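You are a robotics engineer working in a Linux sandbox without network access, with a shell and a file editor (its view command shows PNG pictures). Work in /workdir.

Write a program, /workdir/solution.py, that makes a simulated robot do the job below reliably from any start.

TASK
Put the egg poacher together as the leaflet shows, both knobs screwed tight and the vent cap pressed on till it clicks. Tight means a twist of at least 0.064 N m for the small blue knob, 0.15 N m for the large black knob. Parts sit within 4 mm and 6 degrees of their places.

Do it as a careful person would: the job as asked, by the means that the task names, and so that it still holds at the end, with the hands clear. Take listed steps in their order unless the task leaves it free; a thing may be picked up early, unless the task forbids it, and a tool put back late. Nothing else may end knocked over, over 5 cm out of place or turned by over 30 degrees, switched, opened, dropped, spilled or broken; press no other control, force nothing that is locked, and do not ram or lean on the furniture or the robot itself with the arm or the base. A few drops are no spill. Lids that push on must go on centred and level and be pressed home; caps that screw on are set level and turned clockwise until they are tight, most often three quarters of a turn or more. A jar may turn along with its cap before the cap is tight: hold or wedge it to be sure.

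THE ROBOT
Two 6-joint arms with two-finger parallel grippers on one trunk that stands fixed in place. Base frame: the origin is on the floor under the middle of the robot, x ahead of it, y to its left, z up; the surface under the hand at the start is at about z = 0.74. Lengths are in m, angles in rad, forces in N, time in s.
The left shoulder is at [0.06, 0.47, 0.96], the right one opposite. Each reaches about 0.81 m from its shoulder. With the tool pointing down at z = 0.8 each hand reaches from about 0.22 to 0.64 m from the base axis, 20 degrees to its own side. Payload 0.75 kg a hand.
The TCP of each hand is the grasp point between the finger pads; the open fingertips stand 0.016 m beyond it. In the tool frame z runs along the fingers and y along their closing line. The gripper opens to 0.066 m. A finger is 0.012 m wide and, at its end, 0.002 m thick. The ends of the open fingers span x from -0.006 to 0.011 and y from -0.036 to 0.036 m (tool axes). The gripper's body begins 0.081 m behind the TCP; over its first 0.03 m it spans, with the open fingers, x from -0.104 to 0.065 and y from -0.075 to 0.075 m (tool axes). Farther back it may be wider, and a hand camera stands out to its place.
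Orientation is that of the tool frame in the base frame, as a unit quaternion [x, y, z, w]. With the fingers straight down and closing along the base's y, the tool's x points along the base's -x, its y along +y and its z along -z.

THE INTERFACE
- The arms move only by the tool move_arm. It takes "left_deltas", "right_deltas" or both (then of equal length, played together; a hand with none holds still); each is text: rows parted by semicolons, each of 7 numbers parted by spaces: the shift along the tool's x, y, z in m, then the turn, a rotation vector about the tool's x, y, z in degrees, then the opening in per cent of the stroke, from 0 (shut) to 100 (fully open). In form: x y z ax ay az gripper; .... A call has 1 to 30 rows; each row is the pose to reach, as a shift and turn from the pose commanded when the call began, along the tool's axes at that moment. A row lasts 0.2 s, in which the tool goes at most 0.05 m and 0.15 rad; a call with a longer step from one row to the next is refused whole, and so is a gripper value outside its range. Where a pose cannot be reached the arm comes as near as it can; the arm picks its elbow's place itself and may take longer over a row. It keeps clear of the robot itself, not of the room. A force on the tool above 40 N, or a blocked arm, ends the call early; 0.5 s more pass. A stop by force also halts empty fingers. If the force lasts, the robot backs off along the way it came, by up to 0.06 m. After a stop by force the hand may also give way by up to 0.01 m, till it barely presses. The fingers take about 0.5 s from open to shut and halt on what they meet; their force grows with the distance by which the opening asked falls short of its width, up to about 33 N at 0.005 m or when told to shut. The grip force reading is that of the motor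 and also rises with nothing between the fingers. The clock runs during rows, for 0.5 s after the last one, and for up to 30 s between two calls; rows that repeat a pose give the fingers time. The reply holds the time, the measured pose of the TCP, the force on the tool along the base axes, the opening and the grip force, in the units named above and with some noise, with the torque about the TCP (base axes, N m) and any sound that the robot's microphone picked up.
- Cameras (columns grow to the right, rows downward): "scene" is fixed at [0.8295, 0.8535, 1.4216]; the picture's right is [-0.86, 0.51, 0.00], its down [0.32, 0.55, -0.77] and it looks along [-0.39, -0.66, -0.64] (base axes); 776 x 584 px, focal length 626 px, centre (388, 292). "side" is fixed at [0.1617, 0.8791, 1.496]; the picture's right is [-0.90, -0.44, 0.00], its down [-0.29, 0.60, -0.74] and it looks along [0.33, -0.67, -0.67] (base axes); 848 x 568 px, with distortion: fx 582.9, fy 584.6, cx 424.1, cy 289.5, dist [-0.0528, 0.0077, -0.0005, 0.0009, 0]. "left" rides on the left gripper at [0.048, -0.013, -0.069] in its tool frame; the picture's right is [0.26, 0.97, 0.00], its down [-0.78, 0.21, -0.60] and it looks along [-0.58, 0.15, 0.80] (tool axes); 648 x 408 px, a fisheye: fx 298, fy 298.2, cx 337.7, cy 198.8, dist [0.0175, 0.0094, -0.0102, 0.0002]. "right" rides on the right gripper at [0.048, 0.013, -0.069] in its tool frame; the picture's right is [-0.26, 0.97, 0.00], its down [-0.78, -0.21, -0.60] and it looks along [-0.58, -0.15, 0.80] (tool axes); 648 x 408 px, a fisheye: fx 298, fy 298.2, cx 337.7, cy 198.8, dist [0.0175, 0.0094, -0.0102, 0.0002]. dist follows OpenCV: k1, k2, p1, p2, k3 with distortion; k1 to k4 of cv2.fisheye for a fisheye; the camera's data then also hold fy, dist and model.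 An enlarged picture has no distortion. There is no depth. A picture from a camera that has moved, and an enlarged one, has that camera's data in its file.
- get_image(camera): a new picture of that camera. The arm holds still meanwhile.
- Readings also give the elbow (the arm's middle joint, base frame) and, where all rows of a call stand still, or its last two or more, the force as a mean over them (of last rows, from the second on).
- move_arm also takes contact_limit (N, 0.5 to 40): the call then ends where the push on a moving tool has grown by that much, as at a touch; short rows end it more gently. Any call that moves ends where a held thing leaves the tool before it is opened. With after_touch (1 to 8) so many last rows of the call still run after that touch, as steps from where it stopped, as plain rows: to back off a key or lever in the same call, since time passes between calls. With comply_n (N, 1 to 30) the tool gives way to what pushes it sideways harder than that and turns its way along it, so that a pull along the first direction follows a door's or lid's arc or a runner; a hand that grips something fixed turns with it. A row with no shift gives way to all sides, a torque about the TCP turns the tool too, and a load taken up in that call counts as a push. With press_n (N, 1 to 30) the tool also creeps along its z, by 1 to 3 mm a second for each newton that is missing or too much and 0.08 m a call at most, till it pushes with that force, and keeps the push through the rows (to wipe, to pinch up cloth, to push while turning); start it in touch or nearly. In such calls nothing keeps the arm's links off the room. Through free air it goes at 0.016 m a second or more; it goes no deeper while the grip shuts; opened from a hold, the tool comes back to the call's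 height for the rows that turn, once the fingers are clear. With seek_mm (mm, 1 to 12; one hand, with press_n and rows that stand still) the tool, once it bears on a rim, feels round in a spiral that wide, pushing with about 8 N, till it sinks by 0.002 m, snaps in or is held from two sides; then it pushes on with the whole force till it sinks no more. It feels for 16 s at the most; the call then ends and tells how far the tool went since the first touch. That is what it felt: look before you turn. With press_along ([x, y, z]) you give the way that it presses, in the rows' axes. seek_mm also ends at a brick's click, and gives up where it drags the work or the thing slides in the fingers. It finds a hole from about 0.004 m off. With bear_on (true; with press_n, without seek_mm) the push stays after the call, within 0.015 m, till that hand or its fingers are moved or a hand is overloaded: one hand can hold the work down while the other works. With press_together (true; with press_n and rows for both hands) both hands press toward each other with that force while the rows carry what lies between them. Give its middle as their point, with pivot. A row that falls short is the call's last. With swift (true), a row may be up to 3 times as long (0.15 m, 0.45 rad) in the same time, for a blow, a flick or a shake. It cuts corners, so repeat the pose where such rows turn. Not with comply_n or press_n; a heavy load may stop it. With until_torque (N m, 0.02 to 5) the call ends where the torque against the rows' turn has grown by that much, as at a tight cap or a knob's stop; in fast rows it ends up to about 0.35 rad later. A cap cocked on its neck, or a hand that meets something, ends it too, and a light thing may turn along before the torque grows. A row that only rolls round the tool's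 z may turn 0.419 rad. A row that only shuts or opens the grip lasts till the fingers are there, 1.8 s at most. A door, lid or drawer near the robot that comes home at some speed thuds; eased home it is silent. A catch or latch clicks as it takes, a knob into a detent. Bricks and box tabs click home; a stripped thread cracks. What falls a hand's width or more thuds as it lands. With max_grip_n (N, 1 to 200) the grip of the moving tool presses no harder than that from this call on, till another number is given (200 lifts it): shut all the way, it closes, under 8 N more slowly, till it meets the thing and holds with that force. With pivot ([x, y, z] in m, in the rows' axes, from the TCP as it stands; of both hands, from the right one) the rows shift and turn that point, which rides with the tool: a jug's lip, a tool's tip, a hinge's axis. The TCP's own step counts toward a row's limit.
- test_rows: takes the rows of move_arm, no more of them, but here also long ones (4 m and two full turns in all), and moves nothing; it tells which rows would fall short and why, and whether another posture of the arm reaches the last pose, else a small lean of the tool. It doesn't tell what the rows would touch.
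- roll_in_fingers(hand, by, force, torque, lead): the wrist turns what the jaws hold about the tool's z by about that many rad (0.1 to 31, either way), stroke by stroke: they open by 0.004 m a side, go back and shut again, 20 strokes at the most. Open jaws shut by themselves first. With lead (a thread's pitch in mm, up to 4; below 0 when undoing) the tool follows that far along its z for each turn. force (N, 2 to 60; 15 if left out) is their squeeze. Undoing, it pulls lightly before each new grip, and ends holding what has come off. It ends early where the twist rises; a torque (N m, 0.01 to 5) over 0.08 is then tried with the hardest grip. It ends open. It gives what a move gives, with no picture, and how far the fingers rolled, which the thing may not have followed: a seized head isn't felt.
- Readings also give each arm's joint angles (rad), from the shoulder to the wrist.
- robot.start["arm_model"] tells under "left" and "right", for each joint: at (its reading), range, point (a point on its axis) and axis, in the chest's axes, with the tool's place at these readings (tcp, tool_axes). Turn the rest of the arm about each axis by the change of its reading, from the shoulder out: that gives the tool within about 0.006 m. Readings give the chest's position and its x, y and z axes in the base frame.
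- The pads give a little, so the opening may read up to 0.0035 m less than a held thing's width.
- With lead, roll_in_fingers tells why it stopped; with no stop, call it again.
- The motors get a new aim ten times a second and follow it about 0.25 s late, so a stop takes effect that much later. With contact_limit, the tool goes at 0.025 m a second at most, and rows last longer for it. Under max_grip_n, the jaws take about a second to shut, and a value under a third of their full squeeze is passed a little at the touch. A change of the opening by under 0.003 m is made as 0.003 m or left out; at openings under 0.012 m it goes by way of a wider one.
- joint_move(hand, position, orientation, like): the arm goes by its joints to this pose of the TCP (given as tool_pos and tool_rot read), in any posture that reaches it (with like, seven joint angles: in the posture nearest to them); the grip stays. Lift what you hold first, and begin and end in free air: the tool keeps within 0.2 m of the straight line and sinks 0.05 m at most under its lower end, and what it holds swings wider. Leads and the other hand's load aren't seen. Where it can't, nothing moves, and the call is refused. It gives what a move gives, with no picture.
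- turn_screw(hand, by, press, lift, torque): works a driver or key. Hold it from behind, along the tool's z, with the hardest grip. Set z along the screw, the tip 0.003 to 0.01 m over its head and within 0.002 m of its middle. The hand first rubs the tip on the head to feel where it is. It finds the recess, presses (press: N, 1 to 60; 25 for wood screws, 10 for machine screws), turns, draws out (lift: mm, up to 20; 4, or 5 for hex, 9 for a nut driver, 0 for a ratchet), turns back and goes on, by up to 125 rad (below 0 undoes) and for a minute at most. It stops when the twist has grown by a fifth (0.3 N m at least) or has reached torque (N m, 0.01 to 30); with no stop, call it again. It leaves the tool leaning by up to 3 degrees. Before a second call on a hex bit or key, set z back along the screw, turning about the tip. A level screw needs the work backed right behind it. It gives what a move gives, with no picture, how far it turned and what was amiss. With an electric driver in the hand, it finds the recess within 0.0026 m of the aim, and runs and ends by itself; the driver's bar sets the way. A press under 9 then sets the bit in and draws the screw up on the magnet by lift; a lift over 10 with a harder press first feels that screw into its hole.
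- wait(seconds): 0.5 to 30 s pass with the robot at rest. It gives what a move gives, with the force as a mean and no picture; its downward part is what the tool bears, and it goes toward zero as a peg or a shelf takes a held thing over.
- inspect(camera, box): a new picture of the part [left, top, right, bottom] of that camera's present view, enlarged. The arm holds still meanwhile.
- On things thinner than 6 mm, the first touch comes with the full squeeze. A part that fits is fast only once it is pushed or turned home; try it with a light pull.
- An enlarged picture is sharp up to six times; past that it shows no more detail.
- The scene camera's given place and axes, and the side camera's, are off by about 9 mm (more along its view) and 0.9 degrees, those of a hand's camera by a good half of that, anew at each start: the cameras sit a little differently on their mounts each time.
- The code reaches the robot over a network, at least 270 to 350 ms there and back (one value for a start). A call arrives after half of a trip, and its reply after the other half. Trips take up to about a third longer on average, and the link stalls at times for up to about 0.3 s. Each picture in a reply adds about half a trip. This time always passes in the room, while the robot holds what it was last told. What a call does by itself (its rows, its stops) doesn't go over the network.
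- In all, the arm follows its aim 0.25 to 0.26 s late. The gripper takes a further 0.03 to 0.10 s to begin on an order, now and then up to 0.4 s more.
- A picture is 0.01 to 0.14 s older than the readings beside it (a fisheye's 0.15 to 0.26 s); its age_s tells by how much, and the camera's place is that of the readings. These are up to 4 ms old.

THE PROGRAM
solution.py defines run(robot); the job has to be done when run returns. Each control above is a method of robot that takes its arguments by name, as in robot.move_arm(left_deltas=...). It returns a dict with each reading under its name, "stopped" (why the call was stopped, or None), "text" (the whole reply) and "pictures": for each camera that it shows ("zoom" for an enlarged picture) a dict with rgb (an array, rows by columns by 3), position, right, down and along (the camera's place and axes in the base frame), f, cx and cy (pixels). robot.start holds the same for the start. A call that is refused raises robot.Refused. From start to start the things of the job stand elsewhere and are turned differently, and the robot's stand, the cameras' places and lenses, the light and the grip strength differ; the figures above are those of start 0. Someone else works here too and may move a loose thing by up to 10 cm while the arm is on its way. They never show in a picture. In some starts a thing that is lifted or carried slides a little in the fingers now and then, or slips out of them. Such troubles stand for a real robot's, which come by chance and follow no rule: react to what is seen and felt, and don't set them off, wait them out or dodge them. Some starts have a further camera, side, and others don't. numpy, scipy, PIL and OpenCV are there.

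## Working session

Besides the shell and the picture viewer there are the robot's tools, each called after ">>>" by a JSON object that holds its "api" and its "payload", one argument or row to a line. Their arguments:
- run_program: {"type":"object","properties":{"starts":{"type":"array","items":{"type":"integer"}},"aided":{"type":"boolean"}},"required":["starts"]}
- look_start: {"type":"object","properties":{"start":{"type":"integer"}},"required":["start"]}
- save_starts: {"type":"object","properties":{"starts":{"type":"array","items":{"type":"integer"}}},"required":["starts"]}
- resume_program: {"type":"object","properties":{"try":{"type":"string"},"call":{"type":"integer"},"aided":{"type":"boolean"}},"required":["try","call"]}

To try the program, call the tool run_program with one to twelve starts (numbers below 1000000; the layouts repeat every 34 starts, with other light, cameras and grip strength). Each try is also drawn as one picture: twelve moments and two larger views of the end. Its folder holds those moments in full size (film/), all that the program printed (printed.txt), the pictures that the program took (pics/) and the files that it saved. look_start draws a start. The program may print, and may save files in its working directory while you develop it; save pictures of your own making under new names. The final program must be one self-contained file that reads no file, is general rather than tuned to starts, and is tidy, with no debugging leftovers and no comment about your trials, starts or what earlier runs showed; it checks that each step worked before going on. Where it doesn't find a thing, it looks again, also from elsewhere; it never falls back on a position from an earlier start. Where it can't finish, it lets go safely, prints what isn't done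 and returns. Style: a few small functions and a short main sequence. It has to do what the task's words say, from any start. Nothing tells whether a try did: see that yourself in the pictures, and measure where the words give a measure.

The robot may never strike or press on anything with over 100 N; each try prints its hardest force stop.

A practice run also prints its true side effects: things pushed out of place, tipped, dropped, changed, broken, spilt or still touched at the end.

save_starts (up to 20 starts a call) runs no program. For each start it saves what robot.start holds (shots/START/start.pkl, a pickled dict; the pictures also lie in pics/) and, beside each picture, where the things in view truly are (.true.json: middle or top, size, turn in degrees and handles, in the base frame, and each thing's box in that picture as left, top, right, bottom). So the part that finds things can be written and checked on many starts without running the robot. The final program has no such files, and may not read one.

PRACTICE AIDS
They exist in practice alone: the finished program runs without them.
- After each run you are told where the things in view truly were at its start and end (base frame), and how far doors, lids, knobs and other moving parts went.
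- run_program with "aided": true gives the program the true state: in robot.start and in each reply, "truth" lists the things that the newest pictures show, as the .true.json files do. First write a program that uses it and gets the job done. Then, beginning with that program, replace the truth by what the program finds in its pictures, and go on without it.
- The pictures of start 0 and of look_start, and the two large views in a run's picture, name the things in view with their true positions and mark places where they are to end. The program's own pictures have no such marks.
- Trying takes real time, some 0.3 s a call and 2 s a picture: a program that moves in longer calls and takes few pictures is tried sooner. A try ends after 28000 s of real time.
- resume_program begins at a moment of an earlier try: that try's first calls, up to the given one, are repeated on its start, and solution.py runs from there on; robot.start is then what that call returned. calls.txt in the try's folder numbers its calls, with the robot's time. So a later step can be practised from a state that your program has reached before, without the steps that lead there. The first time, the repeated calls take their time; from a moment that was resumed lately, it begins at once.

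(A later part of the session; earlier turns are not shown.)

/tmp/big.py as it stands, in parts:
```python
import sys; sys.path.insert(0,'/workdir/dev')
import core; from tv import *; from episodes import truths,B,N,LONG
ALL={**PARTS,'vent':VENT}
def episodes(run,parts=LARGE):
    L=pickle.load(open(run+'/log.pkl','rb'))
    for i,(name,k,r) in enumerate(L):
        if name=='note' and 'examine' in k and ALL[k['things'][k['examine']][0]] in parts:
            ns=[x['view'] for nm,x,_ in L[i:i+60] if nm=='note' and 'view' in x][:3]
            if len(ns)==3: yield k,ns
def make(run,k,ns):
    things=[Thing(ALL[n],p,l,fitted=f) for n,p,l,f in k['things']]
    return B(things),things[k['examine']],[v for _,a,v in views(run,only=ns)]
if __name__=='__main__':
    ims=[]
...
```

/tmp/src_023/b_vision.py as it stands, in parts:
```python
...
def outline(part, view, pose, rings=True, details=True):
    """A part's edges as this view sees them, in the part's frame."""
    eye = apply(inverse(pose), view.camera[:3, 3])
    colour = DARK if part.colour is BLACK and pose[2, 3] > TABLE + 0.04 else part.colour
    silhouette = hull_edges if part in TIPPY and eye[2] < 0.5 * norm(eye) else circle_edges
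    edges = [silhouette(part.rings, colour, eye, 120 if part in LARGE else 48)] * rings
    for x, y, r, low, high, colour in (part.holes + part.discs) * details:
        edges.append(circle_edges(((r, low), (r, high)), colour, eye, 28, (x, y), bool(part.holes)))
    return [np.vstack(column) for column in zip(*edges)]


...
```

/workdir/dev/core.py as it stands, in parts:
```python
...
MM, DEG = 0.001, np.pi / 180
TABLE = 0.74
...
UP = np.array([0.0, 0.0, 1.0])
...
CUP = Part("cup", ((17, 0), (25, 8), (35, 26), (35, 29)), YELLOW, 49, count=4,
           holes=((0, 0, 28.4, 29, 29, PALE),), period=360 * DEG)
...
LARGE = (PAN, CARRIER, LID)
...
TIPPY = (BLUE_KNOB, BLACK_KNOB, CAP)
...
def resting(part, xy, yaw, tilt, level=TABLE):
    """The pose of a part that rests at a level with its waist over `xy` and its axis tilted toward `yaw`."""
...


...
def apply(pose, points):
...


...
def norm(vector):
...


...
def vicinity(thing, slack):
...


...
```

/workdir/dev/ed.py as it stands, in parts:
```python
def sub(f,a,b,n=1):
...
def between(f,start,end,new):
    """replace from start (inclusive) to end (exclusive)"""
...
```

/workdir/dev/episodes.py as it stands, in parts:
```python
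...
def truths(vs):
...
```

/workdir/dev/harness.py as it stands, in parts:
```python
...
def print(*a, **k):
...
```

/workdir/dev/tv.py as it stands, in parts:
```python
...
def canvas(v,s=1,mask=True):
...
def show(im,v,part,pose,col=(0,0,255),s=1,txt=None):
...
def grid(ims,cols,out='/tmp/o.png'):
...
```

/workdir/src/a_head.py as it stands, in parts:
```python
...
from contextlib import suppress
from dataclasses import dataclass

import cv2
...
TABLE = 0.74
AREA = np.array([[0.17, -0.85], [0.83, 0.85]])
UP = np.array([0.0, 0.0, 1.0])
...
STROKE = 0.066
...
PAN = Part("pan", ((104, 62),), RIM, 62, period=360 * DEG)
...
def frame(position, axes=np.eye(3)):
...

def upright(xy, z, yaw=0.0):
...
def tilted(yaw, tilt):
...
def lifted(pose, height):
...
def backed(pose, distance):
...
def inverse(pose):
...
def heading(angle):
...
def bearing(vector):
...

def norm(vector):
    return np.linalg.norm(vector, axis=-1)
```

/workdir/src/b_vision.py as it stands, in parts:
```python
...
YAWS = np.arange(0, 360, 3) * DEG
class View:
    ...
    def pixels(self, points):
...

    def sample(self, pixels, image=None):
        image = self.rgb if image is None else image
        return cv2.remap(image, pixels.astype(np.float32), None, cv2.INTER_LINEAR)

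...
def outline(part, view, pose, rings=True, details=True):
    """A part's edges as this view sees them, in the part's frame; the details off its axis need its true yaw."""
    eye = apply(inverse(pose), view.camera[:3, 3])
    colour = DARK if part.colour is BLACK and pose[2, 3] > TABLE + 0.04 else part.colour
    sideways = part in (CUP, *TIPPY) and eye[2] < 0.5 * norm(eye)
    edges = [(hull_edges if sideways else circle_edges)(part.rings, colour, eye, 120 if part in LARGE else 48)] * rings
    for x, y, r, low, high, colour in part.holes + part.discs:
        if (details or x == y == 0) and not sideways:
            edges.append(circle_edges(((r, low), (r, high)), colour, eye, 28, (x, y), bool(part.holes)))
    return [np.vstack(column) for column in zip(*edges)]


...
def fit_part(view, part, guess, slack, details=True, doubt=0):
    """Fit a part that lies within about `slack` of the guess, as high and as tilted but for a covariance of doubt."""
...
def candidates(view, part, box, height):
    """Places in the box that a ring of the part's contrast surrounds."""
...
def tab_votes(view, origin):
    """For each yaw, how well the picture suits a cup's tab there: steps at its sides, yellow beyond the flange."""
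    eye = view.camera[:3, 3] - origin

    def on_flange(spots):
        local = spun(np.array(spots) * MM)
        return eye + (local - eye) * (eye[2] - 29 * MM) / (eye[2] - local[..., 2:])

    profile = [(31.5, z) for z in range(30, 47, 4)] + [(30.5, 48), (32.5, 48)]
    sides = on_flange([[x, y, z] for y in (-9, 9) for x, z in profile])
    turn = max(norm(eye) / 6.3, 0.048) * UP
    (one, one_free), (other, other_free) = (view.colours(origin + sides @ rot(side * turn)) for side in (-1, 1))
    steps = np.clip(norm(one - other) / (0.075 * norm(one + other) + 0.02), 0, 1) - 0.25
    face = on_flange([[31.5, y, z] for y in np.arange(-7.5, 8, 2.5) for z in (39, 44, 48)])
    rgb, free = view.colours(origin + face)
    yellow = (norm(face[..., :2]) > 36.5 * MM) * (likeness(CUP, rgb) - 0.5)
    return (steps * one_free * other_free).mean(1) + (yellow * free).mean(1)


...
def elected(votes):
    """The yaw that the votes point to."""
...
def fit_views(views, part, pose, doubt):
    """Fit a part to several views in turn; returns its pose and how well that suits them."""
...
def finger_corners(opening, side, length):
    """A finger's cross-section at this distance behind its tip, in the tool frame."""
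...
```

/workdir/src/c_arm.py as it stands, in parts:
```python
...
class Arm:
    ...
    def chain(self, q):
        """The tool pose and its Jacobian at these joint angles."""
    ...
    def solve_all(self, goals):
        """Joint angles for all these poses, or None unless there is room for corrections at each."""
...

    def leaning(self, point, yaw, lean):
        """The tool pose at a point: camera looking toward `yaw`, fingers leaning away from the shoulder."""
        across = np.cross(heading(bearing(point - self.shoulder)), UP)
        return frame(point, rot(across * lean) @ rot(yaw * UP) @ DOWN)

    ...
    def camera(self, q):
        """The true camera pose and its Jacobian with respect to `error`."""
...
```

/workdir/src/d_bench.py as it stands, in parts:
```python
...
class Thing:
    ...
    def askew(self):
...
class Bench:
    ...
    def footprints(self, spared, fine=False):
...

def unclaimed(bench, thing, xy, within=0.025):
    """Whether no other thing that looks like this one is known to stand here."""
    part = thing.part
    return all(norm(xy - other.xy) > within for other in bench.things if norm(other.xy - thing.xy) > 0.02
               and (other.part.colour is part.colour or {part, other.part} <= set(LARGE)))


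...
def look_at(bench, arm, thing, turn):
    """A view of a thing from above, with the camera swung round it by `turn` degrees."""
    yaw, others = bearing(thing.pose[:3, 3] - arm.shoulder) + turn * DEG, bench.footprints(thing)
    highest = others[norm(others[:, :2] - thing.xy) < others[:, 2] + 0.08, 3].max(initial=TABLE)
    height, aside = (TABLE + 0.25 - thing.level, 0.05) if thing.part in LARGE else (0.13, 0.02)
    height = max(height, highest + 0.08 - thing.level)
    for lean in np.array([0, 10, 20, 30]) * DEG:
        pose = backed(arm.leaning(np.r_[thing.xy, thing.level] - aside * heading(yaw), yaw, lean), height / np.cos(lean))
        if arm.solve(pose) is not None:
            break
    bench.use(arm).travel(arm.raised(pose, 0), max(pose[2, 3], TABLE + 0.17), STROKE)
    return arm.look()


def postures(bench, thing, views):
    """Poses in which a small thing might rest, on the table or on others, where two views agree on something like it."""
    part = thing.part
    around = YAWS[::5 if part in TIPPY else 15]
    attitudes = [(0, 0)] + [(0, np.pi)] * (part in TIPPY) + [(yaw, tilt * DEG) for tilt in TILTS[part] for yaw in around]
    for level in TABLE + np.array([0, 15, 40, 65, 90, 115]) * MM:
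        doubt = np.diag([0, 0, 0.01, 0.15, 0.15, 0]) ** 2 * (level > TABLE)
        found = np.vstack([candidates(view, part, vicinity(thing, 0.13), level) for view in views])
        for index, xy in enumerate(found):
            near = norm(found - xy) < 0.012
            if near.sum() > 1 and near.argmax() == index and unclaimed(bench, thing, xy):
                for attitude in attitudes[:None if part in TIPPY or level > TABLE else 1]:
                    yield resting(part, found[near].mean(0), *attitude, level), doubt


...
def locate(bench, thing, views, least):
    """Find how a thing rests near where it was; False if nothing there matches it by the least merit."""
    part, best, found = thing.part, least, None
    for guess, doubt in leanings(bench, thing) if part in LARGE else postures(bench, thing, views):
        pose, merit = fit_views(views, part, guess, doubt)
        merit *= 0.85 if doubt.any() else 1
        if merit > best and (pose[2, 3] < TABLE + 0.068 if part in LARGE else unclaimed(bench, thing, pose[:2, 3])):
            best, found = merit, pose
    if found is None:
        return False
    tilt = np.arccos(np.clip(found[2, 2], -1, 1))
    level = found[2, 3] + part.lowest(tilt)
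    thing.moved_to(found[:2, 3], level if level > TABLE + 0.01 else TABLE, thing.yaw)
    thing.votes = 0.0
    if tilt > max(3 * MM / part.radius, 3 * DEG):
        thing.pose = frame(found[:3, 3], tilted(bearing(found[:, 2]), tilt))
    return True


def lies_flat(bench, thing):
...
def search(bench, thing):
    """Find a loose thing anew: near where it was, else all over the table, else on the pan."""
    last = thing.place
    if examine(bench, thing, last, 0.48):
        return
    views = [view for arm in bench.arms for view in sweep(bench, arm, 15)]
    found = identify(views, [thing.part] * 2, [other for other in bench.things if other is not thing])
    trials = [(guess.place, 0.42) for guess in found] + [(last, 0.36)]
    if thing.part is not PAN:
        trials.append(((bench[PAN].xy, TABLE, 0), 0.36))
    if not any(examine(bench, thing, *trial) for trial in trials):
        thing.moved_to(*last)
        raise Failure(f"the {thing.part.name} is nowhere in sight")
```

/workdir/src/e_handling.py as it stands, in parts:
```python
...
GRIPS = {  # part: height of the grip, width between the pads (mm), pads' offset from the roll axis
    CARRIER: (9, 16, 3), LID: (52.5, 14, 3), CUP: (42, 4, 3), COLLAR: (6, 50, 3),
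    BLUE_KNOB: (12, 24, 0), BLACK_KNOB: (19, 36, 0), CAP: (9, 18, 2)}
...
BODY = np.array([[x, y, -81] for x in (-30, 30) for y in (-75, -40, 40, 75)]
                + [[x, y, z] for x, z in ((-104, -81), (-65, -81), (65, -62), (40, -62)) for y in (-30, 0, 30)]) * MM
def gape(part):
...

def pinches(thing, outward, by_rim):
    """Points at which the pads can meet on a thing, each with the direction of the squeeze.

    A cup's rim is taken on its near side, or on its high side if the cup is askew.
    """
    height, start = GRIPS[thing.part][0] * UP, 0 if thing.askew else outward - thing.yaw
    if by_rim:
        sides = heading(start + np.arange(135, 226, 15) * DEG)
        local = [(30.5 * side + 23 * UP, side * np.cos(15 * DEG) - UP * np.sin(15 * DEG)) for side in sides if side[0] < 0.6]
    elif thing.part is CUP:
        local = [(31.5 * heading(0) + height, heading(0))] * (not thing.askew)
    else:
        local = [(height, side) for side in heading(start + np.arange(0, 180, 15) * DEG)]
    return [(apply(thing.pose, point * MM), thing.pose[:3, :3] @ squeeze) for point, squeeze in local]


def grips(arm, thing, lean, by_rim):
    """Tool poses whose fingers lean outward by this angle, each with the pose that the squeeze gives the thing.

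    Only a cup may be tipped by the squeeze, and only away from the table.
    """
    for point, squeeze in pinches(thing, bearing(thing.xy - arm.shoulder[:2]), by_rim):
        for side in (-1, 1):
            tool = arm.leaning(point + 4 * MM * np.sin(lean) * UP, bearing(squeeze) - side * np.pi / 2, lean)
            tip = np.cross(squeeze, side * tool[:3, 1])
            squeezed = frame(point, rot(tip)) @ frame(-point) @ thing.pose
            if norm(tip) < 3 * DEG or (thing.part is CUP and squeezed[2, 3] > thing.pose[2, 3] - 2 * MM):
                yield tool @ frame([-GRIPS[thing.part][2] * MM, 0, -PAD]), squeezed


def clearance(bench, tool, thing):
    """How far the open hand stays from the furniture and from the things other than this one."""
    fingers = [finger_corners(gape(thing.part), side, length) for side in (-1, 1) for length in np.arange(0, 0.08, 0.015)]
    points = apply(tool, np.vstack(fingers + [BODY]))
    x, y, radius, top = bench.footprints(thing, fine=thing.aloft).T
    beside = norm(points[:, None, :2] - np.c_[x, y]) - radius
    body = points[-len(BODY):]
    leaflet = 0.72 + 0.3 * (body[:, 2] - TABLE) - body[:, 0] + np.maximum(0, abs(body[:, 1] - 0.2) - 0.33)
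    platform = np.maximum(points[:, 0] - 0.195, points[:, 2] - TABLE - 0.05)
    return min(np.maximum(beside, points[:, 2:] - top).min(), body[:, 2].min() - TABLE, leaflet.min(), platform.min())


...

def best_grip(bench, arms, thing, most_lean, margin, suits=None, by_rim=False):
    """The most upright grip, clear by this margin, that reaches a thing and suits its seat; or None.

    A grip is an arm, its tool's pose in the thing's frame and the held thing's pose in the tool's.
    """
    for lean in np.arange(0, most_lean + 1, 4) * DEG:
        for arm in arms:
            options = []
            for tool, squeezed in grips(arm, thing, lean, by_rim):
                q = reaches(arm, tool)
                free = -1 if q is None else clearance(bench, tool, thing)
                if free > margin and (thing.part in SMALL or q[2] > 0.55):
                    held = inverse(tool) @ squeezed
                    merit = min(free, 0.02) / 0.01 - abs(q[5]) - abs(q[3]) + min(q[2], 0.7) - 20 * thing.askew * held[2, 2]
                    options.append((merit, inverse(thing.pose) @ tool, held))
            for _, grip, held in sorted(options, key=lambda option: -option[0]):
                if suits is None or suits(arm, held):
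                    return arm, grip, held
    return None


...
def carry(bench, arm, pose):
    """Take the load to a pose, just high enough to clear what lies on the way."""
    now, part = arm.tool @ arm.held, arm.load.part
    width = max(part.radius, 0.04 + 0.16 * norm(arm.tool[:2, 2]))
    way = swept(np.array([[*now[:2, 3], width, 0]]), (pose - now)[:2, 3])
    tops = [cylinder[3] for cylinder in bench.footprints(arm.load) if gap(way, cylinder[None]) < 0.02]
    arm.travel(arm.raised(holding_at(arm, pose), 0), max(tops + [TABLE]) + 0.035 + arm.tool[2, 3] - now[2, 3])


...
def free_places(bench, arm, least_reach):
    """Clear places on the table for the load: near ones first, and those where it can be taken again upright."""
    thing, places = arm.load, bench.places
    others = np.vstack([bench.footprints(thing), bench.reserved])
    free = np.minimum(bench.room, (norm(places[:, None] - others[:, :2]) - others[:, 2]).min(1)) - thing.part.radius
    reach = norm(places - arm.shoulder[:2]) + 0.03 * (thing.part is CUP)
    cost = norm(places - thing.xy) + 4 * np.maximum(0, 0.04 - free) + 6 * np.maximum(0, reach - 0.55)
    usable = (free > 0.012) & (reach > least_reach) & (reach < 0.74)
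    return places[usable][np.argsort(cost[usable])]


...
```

View /tmp/o.png

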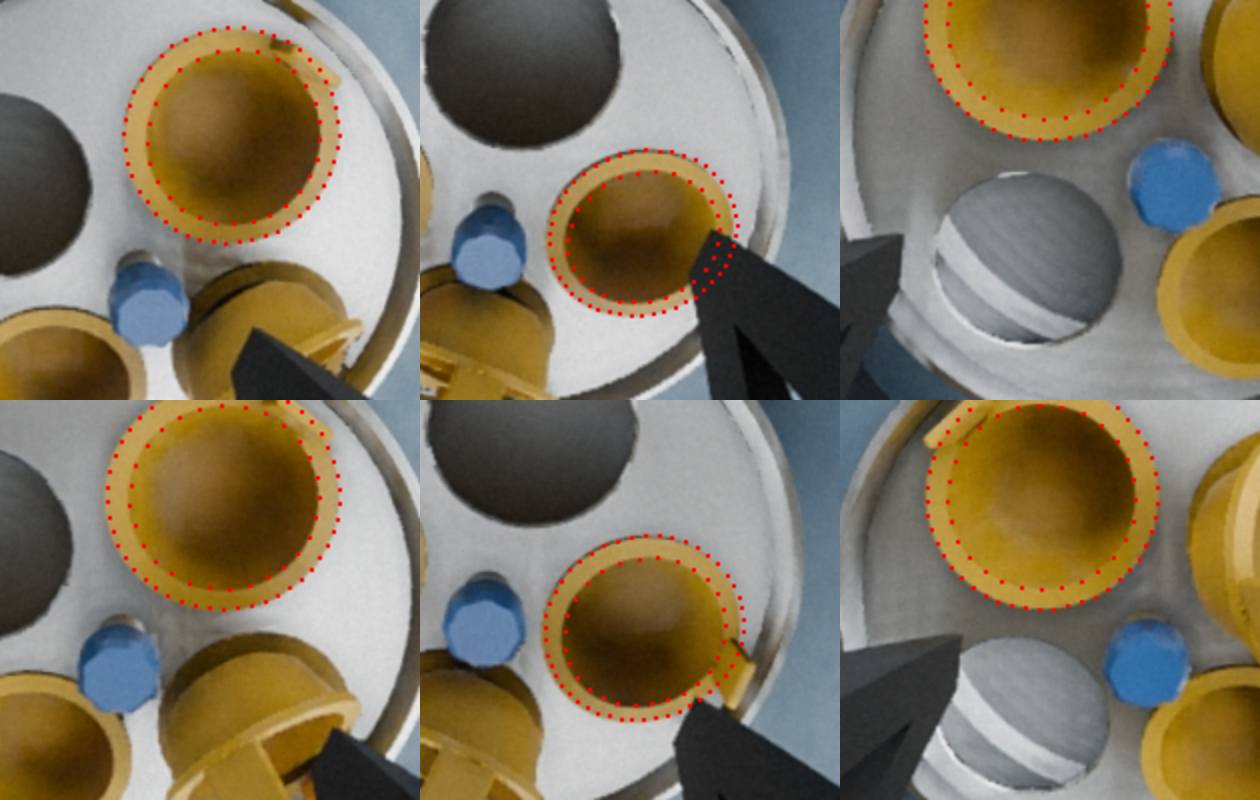

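```bash
cd /workdir; export OMP_NUM_THREADS=1; cat > /tmp/e4.py <<'EOF'
import sys; sys.path.insert(0,'/workdir/dev')
from ed import *
# undo the side view of cups
sub('src/b_vision.py','''    sideways = part in (CUP, *TIPPY) and eye[2] < 0.5 * norm(eye)
    edges = [(hull_edges if sideways else circle_edges)(part.rings, colour, eye, 120 if part in LARGE else 48)] * rings
    for x, y, r, low, high, colour in part.holes + part.discs:
        if (details or x == y == 0) and not sideways:''','''    silhouette = hull_edges if part in TIPPY and eye[2] < 0.5 * norm(eye) else circle_edges
    edges = [silhouette(part.rings, colour, eye, 120 if part in LARGE else 48)] * rings
    for x, y, r, low, high, colour in part.holes + part.discs:
        if details or x == y == 0:''') if len(sys.argv)>1 else 0
EOF
cat > /tmp/t3.py <<'EOF'
import sys; sys.path.insert(0,'/tmp')
from big import *
run='runs/027_start310'; E=list(episodes(run,(CUP,))); ims=[]
for k,ns in (E[0],E[2],E[3]):
    b,t,vs=make(run,k,ns); doubt=np.diag([0,0,.01,.15,.15,0])**2
    g=resting(CUP,np.array([.381,.0395]),0,40*DEG,TABLE+.04)
    pose,m=fit_views(vs,CUP,g,doubt); print(ns,'%.2f'%m,'tilt %.0f'%np.degrees(np.arccos(pose[2,2])),pose[:3,3]*1000)
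    for lev in (15,40,65): print(lev,[ (candidates(v,CUP,vicinity(t,.13),TABLE+lev*MM)*1000).round().tolist() for v in vs])
    for v in vs:
        f=fit_part(v,CUP,pose,MM,False); print('   %.2f %.2f'%(f.match,f.shown))
        im=canvas(v,mask=False); show(im,v,CUP,f.pose); c=v.pixels(apply(pose,.025*UP)).astype(int); x,y=np.clip(c[0]-105,0,438),np.clip(c[1]-85,0,238); ims.append(cv2.resize(im[y:y+170,x:x+210],None,fx=2,fy=2))
grid(ims,3)
EOF
python3 /tmp/t3.py
```

```text
[350, 352, 354] 0.36 tilt 43 [360.7  43.2 794.5]
15 [[[317.0, 81.0], [341.0, -31.0], [389.0, 37.0], [269.0, 13.0]], [[317.0, 85.0], [341.0, -27.0], [389.0, 41.0], [269.0, 17.0]], [[337.0, -31.0], [313.0, 81.0], [385.0, 33.0]]]
40 [[[309.0, 81.0], [329.0, -19.0], [377.0, 41.0], [261.0, 21.0]], [[385.0, 41.0], [309.0, 77.0], [329.0, -31.0], [257.0, 13.0]], [[333.0, -19.0], [317.0, 85.0], [381.0, 45.0]]]
65 [[[321.0, -15.0], [365.0, 49.0], [293.0, 89.0]], [[365.0, 33.0], [293.0, 73.0], [317.0, -31.0]], [[337.0, -15.0], [381.0, 49.0], [321.0, 89.0]]]
   0.28 0.77
   0.35 1.00
   0.46 0.72
[392, 394, 396] 0.35 tilt 43 [361.7  42.9 793.1]
15 [[[341.0, -31.0], [317.0, 81.0], [389.0, 37.0]], [[317.0, 85.0], [389.0, 41.0], [341.0, -27.0], [269.0, 17.0]], [[313.0, 81.0], [381.0, 37.0], [333.0, -31.0]]]
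40 [[[309.0, 85.0], [377.0, 41.0], [329.0, -23.0]], [[309.0, 77.0], [385.0, 41.0], [333.0, -31.0]], [[381.0, 41.0], [317.0, 85.0], [341.0, -19.0]]]
65 [[[325.0, -15.0], [373.0, 49.0], [301.0, 89.0]], [[369.0, 33.0], [301.0, 73.0], [325.0, -31.0]], [[385.0, 45.0], [349.0, -7.0], [321.0, 93.0]]]
   0.34 0.92
   0.35 1.00
   0.37 1.00
[399, 401, 403] 0.34 tilt 42 [361.   42.4 792.8]
15 [[[317.0, 81.0], [341.0, -31.0], [389.0, 37.0], [269.0, 13.0]], [[317.0, 85.0], [341.0, -27.0], [389.0, 41.0], [269.0, 17.0]], [[337.0, -31.0], [313.0, 81.0], [385.0, 33.0]]]
40 [[[329.0, -19.0], [309.0, 81.0], [377.0, 41.0], [261.0, 21.0]], [[385.0, 41.0], [305.0, 77.0], [329.0, -31.0], [257.0, 13.0]], [[337.0, -19.0], [317.0, 85.0], [381.0, 45.0]]]
65 [[[317.0, -15.0], [365.0, 49.0], [293.0, 89.0]], [[361.0, 33.0], [293.0, 73.0], [317.0, -31.0]], [[337.0, -15.0], [381.0, 49.0], [321.0, 93.0]]]
   0.29 0.77
   0.28 1.00
   0.45 0.74
```

View /tmp/o.png

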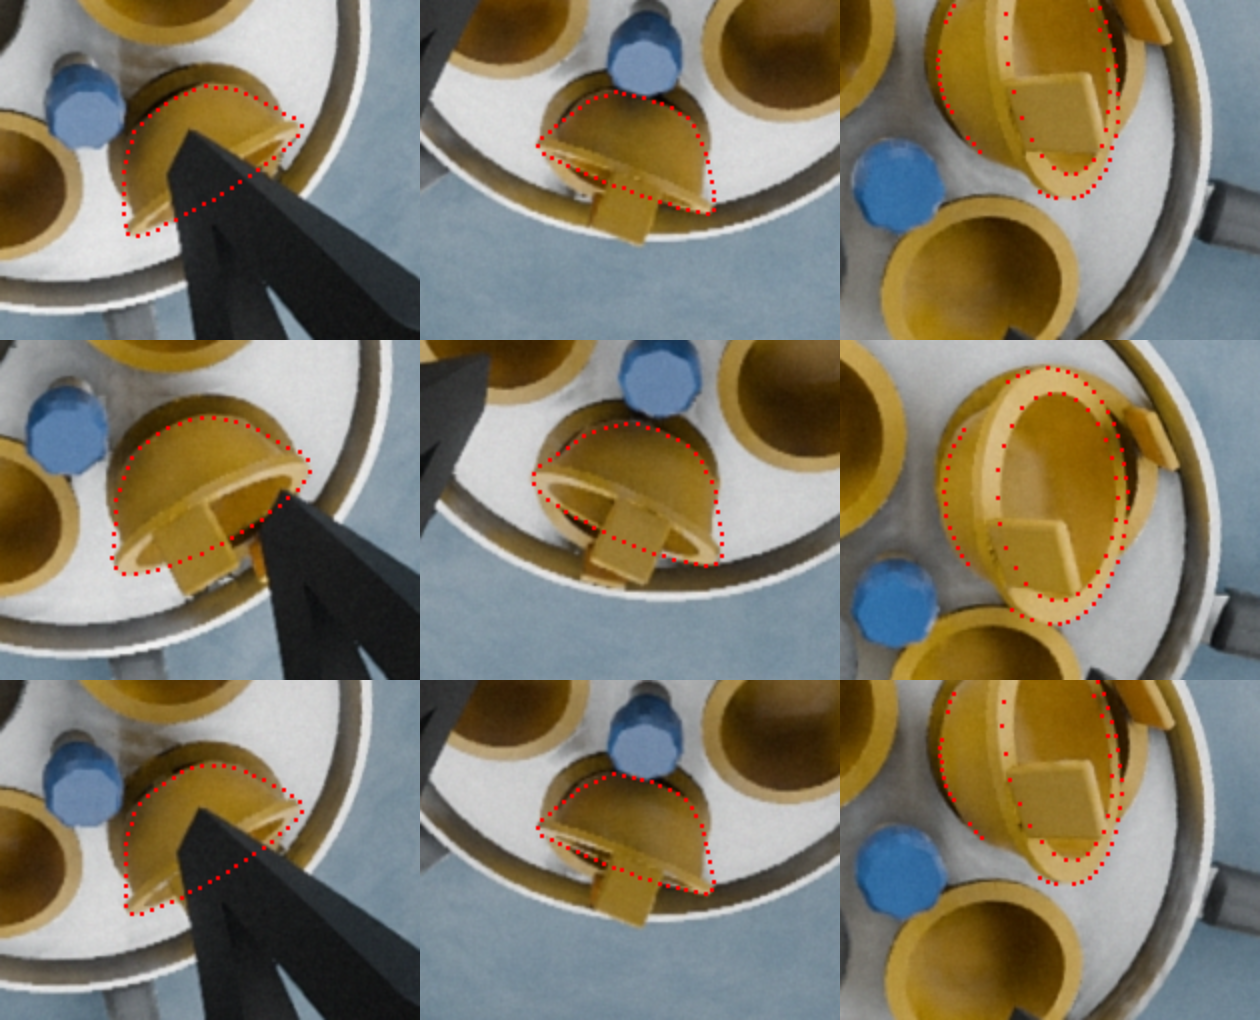

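```bash
cd /workdir; export OMP_NUM_THREADS=1; cat > /tmp/e5.py <<'EOF'
import sys; sys.path.insert(0,'/workdir/dev')
from ed import *
sub('src/a_head.py','from dataclasses import dataclass\n','from copy import copy\nfrom dataclasses import dataclass\n')
sub('src/a_head.py','AREA = np','''PLATFORM = np.array([0.174, 0.835])  # the x of the front and the z of the top of the robot's own platform
AREA = np''')
sub('src/b_vision.py','''    def sample(self, pixels''','''    def within(self, pose):
        """The same view for points that are given in the frame of this pose."""
        view = copy(self)
        view.camera = inverse(pose) @ self.camera
        return view

    def sample(self, pixels''')
sub('src/b_vision.py','''    eye = view.camera[:3, 3] - origin

    def on_flange''','''    eye = view.camera[:3, 3] - origin
    if eye[2] < 0.06:
        return np.zeros(len(YAWS))

    def on_flange''')
sub('src/c_arm.py','''    def leaning(self, point, yaw, lean):
        """The tool pose at a point: camera looking toward `yaw`, fingers leaning away from the shoulder."""
        across = np.cross(heading(bearing(point - self.shoulder)), UP)
''','''    def outward(self, point):
        """The way to look and to lean at a point: away from the shoulder, but toward the platform next to that."""
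        return np.pi if by_platform(point) else bearing(point[:2] - self.shoulder[:2])

    def leaning(self, point, yaw, lean):
        """The tool pose at a point: camera looking toward `yaw`, fingers leaning outward."""
        across = np.cross(heading(self.outward(point)), UP)
''')
sub('src/a_head.py','''def norm(vector):
    return np.linalg.norm(vector, axis=-1)
''','''def norm(vector):
    return np.linalg.norm(vector, axis=-1)


def by_platform(point):
    return point[0] < PLATFORM[0] + 0.08
''')
f='src/d_bench.py'
sub(f,'bearing(thing.pose[:3, 3] - arm.shoulder) + turn * DEG','arm.outward(thing.xy) + turn * DEG')
sub(f,'''def unclaimed(bench, thing, xy, within=0.025):
    """Whether no other thing that looks like this one is known to stand here."""
    part = thing.part
    return all(norm(xy - other.xy) > within for other in bench.things if norm(other.xy - thing.xy) > 0.02
''','''def unclaimed(bench, thing, point, within=0.015):
    """Whether no other thing that looks like this one is known to stand at this point, given with or without height."""
    part = thing.part
    return all(norm(point - other.pose[:len(point), 3]) > within for other in bench.things if norm(other.xy - thing.xy) > 0.02
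''')
sub(f,'near.argmax() == index and unclaimed(bench, thing, xy):','near.argmax() == index and unclaimed(bench, thing, np.r_[xy, level]):')
sub(f,'else unclaimed(bench, thing, pose[:2, 3])):','else unclaimed(bench, thing, pose[:3, 3])):')
sub(f,'''        thing.pose = frame(found[:3, 3], tilted(bearing(found[:, 2]), tilt))
''','''        thing.pose = frame(found[:3, 3], tilted(bearing(found[:, 2]), tilt))
        if part is CUP:
            thing.pose = thing.pose @ upright((0, 0), 0, elected(sum(tab_votes(view.within(thing.pose), 0) for view in views)))
''')
sub(f,'''        trials.append(((bench[PAN].xy, TABLE, 0), 0.36))''','''        trials.append(((bench[PAN].xy, TABLE, 0), 0.25 if thing.part is CUP else 0.36))''')
f='src/e_handling.py'
between(f,'def pinches(','    else:\n        local = [(height','''def pinches(thing, outward, by_rim):
    """Points at which the pads can meet on a thing, each with the direction of the squeeze.

    A cup's rim is taken beside the tab: on its near side, or on its high side if the cup is askew.
    """
    height, start = GRIPS[thing.part][0] * UP, bearing(-thing.pose[2]) if thing.askew else outward - thing.yaw
    if by_rim:
        sides = heading(start + np.arange(120, 241, 15) * DEG)
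        local = [(30.5 * side + 23 * UP, side * np.cos(15 * DEG) - UP * np.sin(15 * DEG)) for side in sides if side[0] < 0.6]
    elif thing.part is CUP:
        local = [(31.5 * heading(0) + height, heading(0))]
''')
sub(f,'pinches(thing, bearing(thing.xy - arm.shoulder[:2]), by_rim)','pinches(thing, arm.outward(thing.xy), by_rim)')
between(f,'def clearance(','def best_grip(','''def hand_points(tool, opening):
    fingers = [finger_corners(opening, side, length) for side in (-1, 1) for length in np.arange(0, 0.08, 0.015)]
    return apply(tool, np.vstack(fingers + [BODY]))


def off_platform(points):
    return (points[:, ::2] - PLATFORM).max(1).min()


def clearance(bench, tool, thing):
    """How far the open hand stays from the furniture and from the things other than this one."""
    points = hand_points(tool, gape(thing.part))
    x, y, radius, top = bench.footprints(thing, fine=thing.aloft).T
    beside = norm(points[:, None, :2] - np.c_[x, y]) - radius
    body = points[-len(BODY):]
    leaflet = 0.72 + 0.3 * (body[:, 2] - TABLE) - body[:, 0] + np.maximum(0, abs(body[:, 1] - 0.2) - 0.33)
    return min(np.maximum(beside, points[:, 2:] - top).min(), body[:, 2].min() - TABLE, leaflet.min(), off_platform(points))


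def reaches(arm, tool):
    """Joint angles at a tool pose if the arm has room to come and go there, also by its own reckoning; else None."""
    joints = arm.solve_all([tool, backed(tool, 0.03), lifted(tool, 0.01)])
    if joints is None or joints[:, 4].min() < 0.17 or abs(joints[:, 3]).max() > 1:
        return None
    return joints[0] if off_platform(hand_points(arm.chain(joints[0])[0], STROKE)) > 9 * MM else None


''')
sub(f,'max(tops + [TABLE]) + 0.035','max(tops + [PLATFORM[1] if by_platform(now[:, 3]) else TABLE]) + 0.035')
sub(f,'usable = (free > 0.012) & (reach > least_reach) & (reach < 0.74)','usable = (free > 0.012) & (reach > least_reach) & (reach < 0.74) & ~by_platform(places.T)')
EOF
python3 /tmp/e5.py; bash dev/build.sh; cat dev/mock.py | head -60; cat > /tmp/t4.py <<'EOF'
import sys; sys.path.insert(0,'/tmp')
from big import *
import episodes as EP, glob, os
for run in sys.argv[1:]:
    for k,ns in list(episodes(run,(CUP,)))[:4]:
        b,t,vs=make(run,k,ns); T=truths(vs) if vs[0].truth else []
        if T and not any('cup' in x['name'] and x['tilt']>5 for x in T): continue
        t0=time.time(); ok=locate(b,t,vs,.25); mid=apply(t.pose,24.5*MM*UP)
        x=min((x for x in T if 'poaching cup' in x['name']),key=lambda x:-x['tilt'],default=None)
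        print(run[5:],ns,ok,'tilt %.0f head %.0f yaw %.0f'%(np.degrees(np.arccos(t.pose[2,2])),np.degrees(bearing(t.pose[:,2])),np.degrees(t.yaw)),mid*1000,'true',x and (x['centre'],x['tilt'],x['yaw']),'%.0fs'%(time.time()-t0),flush=True)
EOF
grep -l "DROPPED cup" runs/02*/log.txt; timeout 500 python3 /tmp/t4.py runs/027_start310 $(grep -l "DROPPED cup" runs/02[45]*/log.txt | sed 's,/log.txt,,')
```

```text
"""Kinematic dry run of the planning on all layouts: python3 dev/mock.py [starts]"""
import sys,time,traceback; sys.path.insert(0,'/workdir/dev')
import core; from tv import *; import plot
N={v:k for k,v in P.items()}
class W: pass
def setup(i,jitter=0):
    b=Bench(Fake(i%34)); rng=np.random.default_rng(i); W.rows=0; W.calls=0; W.looks=0; W.log=[]; W.b=b; W.minclear=(1,'')
    b.things=[Thing(P[n],upright(c,TABLE,y)) for n,c,y in layout(i) if n in P]
    for part in LARGE+SMALL:
        if not any(t.part is part for t in b.things): b.things.append(Thing(part,upright((.3,-.6+.06*SMALL.index(part)),TABLE)))
    for k in range(jitter):
        t=b.things[rng.integers(len(b.things))]
        for _ in range(50):
            old=t.pose; t.pose=upright(t.xy+heading(rng.uniform(0,7))[:2]*rng.uniform(.03,.1),TABLE,t.yaw)
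            if gap(t.footprint,b.footprints(t))>.005 and t.xy[0]-t.part.radius>.2 and t.xy[0]+t.part.radius<(.72 if t.xy[1]>-.1 else .8) and min(norm(t.xy-a.shoulder[:2]) for a in b.arms)<max(.68,min(norm(old[:2,3]-a.shoulder[:2]) for a in b.arms)): break
            t.pose=old
    g=np.stack(np.meshgrid(*(np.arange(*s,.01) for s in AREA.T),indexing='ij'),-1).reshape(-1,2); ys=np.vstack([t.footprint for t in b.things])
    b.places=g; b.room=np.minimum.reduce([g[:,0]-.195,.72-g[:,0]+.08*(g[:,1]<-.15),(ys[:,1]+ys[:,2]).max()+.03-g[:,1],g[:,1]-(ys[:,1]-ys[:,2]).min()+.05])
    for a in b.arms: a.reading={'stopped':None,'text':'',a.name+'_opening':STROKE}; a.q=a.command=a.solve(overlook(a,*PARKING)); a.turned=0
    return b
def send(self,commands,opening=None,**o):
    assert len(commands)<=30; W.rows+=len(commands); W.calls+=1; self.asked=self.asked if opening is None else opening
    P_=[self.chain(c)[0] for c in [self.command]+list(commands)]
    for a,b in zip(P_,P_[1:]):
        t=twist_between(a,b); assert norm(t[:3])<.15 and norm(t[3:])<.45,t
        if self.load and self.load.part not in TWISTS and (norm(t[:3])>.048 or norm(t[3:])>.145): W.log.append('SWIFT%.3f/%.2f'%(norm(t[:3]),norm(t[3:])))
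    for c in commands:
        T=self.chain(c)[0]
        if self.load and (o.get('swift') or 0): W.log.append('SWIFT')
        if self.load and self.asked==0 and self.load.part is not PAN:
            pose=T@self.held
            for t in W.b.things:
                if t is not self.load and not t.fitted:
                    for x,y,r,top in t.footprint:
                        d=max(norm(pose[:2,3]-[x,y])-r-self.load.part.radius,pose[2,3]-top)
                        if d<W.minclear[0]: W.minclear=(d,f'{self.load.part.name} vs {t.part.name}')
    self.q=self.command=commands[-1].copy(); self.sag=np.zeros(6)
    self.reading={'stopped':None,'text':'click',self.name+'_opening':max(self.asked,GRIPS[self.load.part][1]*MM if self.load else 0)}
    if self.asked==0 and not self.load and W.b.things[-1].part is VENT: self.heard='snap'
    if 'until_torque' in o:
        self.turned+=1
        if self.turned%10 in(9,0): self.reading['stopped']='torque'
Arm.holding=lambda s,q:q; Arm.play=lambda s,q:np.zeros(6); Arm.send=send; Arm.bear=lambda s,n:s.send([s.command]*2); Thing.vote=lambda *a:None; core.close_on=lambda a,p:a.grip(0); core.on_stud=lambda *a:True
class V:
    def hide_part(s,*a): pass
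def look(s): W.looks+=1; return V()
Arm.look=look; 
def _sight(b,a,t,v,slack,least=0):
    if not t.fitted and slack>.004:
        v=View.__new__(View); v.lens=a.robot.start['pictures'][a.name]; v.camera=a.camera(a.q)[0]
        u=v.pixels(apply(t.pose,t.part.radius*heading(YAWS)+t.part.waist*UP)); s=((u[:,1]>4)&(u[:,1]<404)&(u[:,0]>4)&(u[:,0]<644)).mean()
        if s<(.9 if t.part in SMALL else .55): W.log.append('EDGE:%s%.2f/%d'%(N[t.part],s,slack*1000))
    return True
core.sight=_sight; core.measure_load=lambda a,v:v
_pd=core.put_down
def pd(b,a):
    t=a.load; o=t.xy; lean=np.degrees(np.arccos(-a.tool[2,2])); _pd(b,a); W.log.append('%s:%s(%d)%dcm'%(a.name[0],'rim' if t.part is CUP and a.held[2,3]<.045 else N[t.part],lean,100*norm(t.xy-o)))
core.put_down=pd
_of=core.offer
def of(b,a):
runs/025_start206/log.txt
runs/025_start207/log.txt
runs/025_start209/log.txt
027_start310 [350, 352, 354] True tilt 43 head -5 yaw -4 [377.4  41.9 812.4] true None 5s
027_start310 [386, 388, 390] True tilt 44 head -5 yaw 2 [377.8  41.9 812.3] true None 4s
027_start310 [392, 394, 396] True tilt 43 head -5 yaw 10 [378.1  41.7 811.9] true None 2s
027_start310 [399, 401, 403] True tilt 42 head -4 yaw -1 [377.4  41.6 811.4] true None 4s
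025_start206 [256, 258, 265] True tilt 35 head -75 yaw 103 [313.1  83.9 797.4] true ([0.311, 0.087, 0.799], 35, 105.0) 1s
025_start206 [324, 326, 333] True tilt 31 head -40 yaw 95 [312.6  82.8 798.4] true ([0.31, 0.085, 0.799], 31, 95.0) 2s
025_start207 [206, 210, 217] True tilt 32 head -138 yaw 106 [303.4  88.1 796.2] true ([0.308, 0.085, 0.798], 32, 106.0) 3s
025_start207 [251, 253, 257] True tilt 32 head -139 yaw 105 [303.5  88.1 795.9] true ([0.308, 0.085, 0.798], 32, 106.0) 1s
025_start209 [305, 307, 311] True tilt 31 head 158 yaw 94 [305.6  83.6 797.8] true ([0.312, 0.083, 0.798], 31, 94.0) 3s
025_start209 [361, 363, 365] True tilt 44 head 23 yaw 103 [300.7  83.7 798.3] true ([0.307, 0.083, 0.799], 44, 103.0) 3s
025_start209 [407, 409, 411] True tilt 44 head 23 yaw 103 [300.7  83.7 798.2] true ([0.307, 0.083, 0.799], 44, 103.0) 3s
```

```bash
cd /workdir; ls; wc src/*.py; ls dev; ls -d 0* runs 2>/dev/null | head
```

```text
dev
pics
runs
shots
solution.py
src
start0
  160   742  5058 src/a_head.py
  382  2768 19917 src/b_vision.py
  339  2098 17453 src/c_arm.py
  369  2222 16667 src/d_bench.py
  290  1899 13629 src/e_handling.py
  468  2352 18409 src/f_task.py
   18    62   605 src/g_run.py
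 2026 12143 91738 total
__pycache__
allviews.py
arm0.py
build.sh
cache17.py
core.py
ed.py
episodes.py
err1.pkl
err1.py
err2.py
fing1.py
geo1.py
geo2.py
harness.py
kin.py
lagdata.py
layouts.py
lg.sh
lite.py
mock.py
mockall.sh
mont.py
play.py
plot.py
rec.py
replay.py
smoke.py
tv.py
vis0.py
x1.py
x10.py
x11.py
x12.py
x13.py
x2.py
x3.py
x4.py
x5.py
x6.py
x7.py
x8.py
x9.py
runs
```

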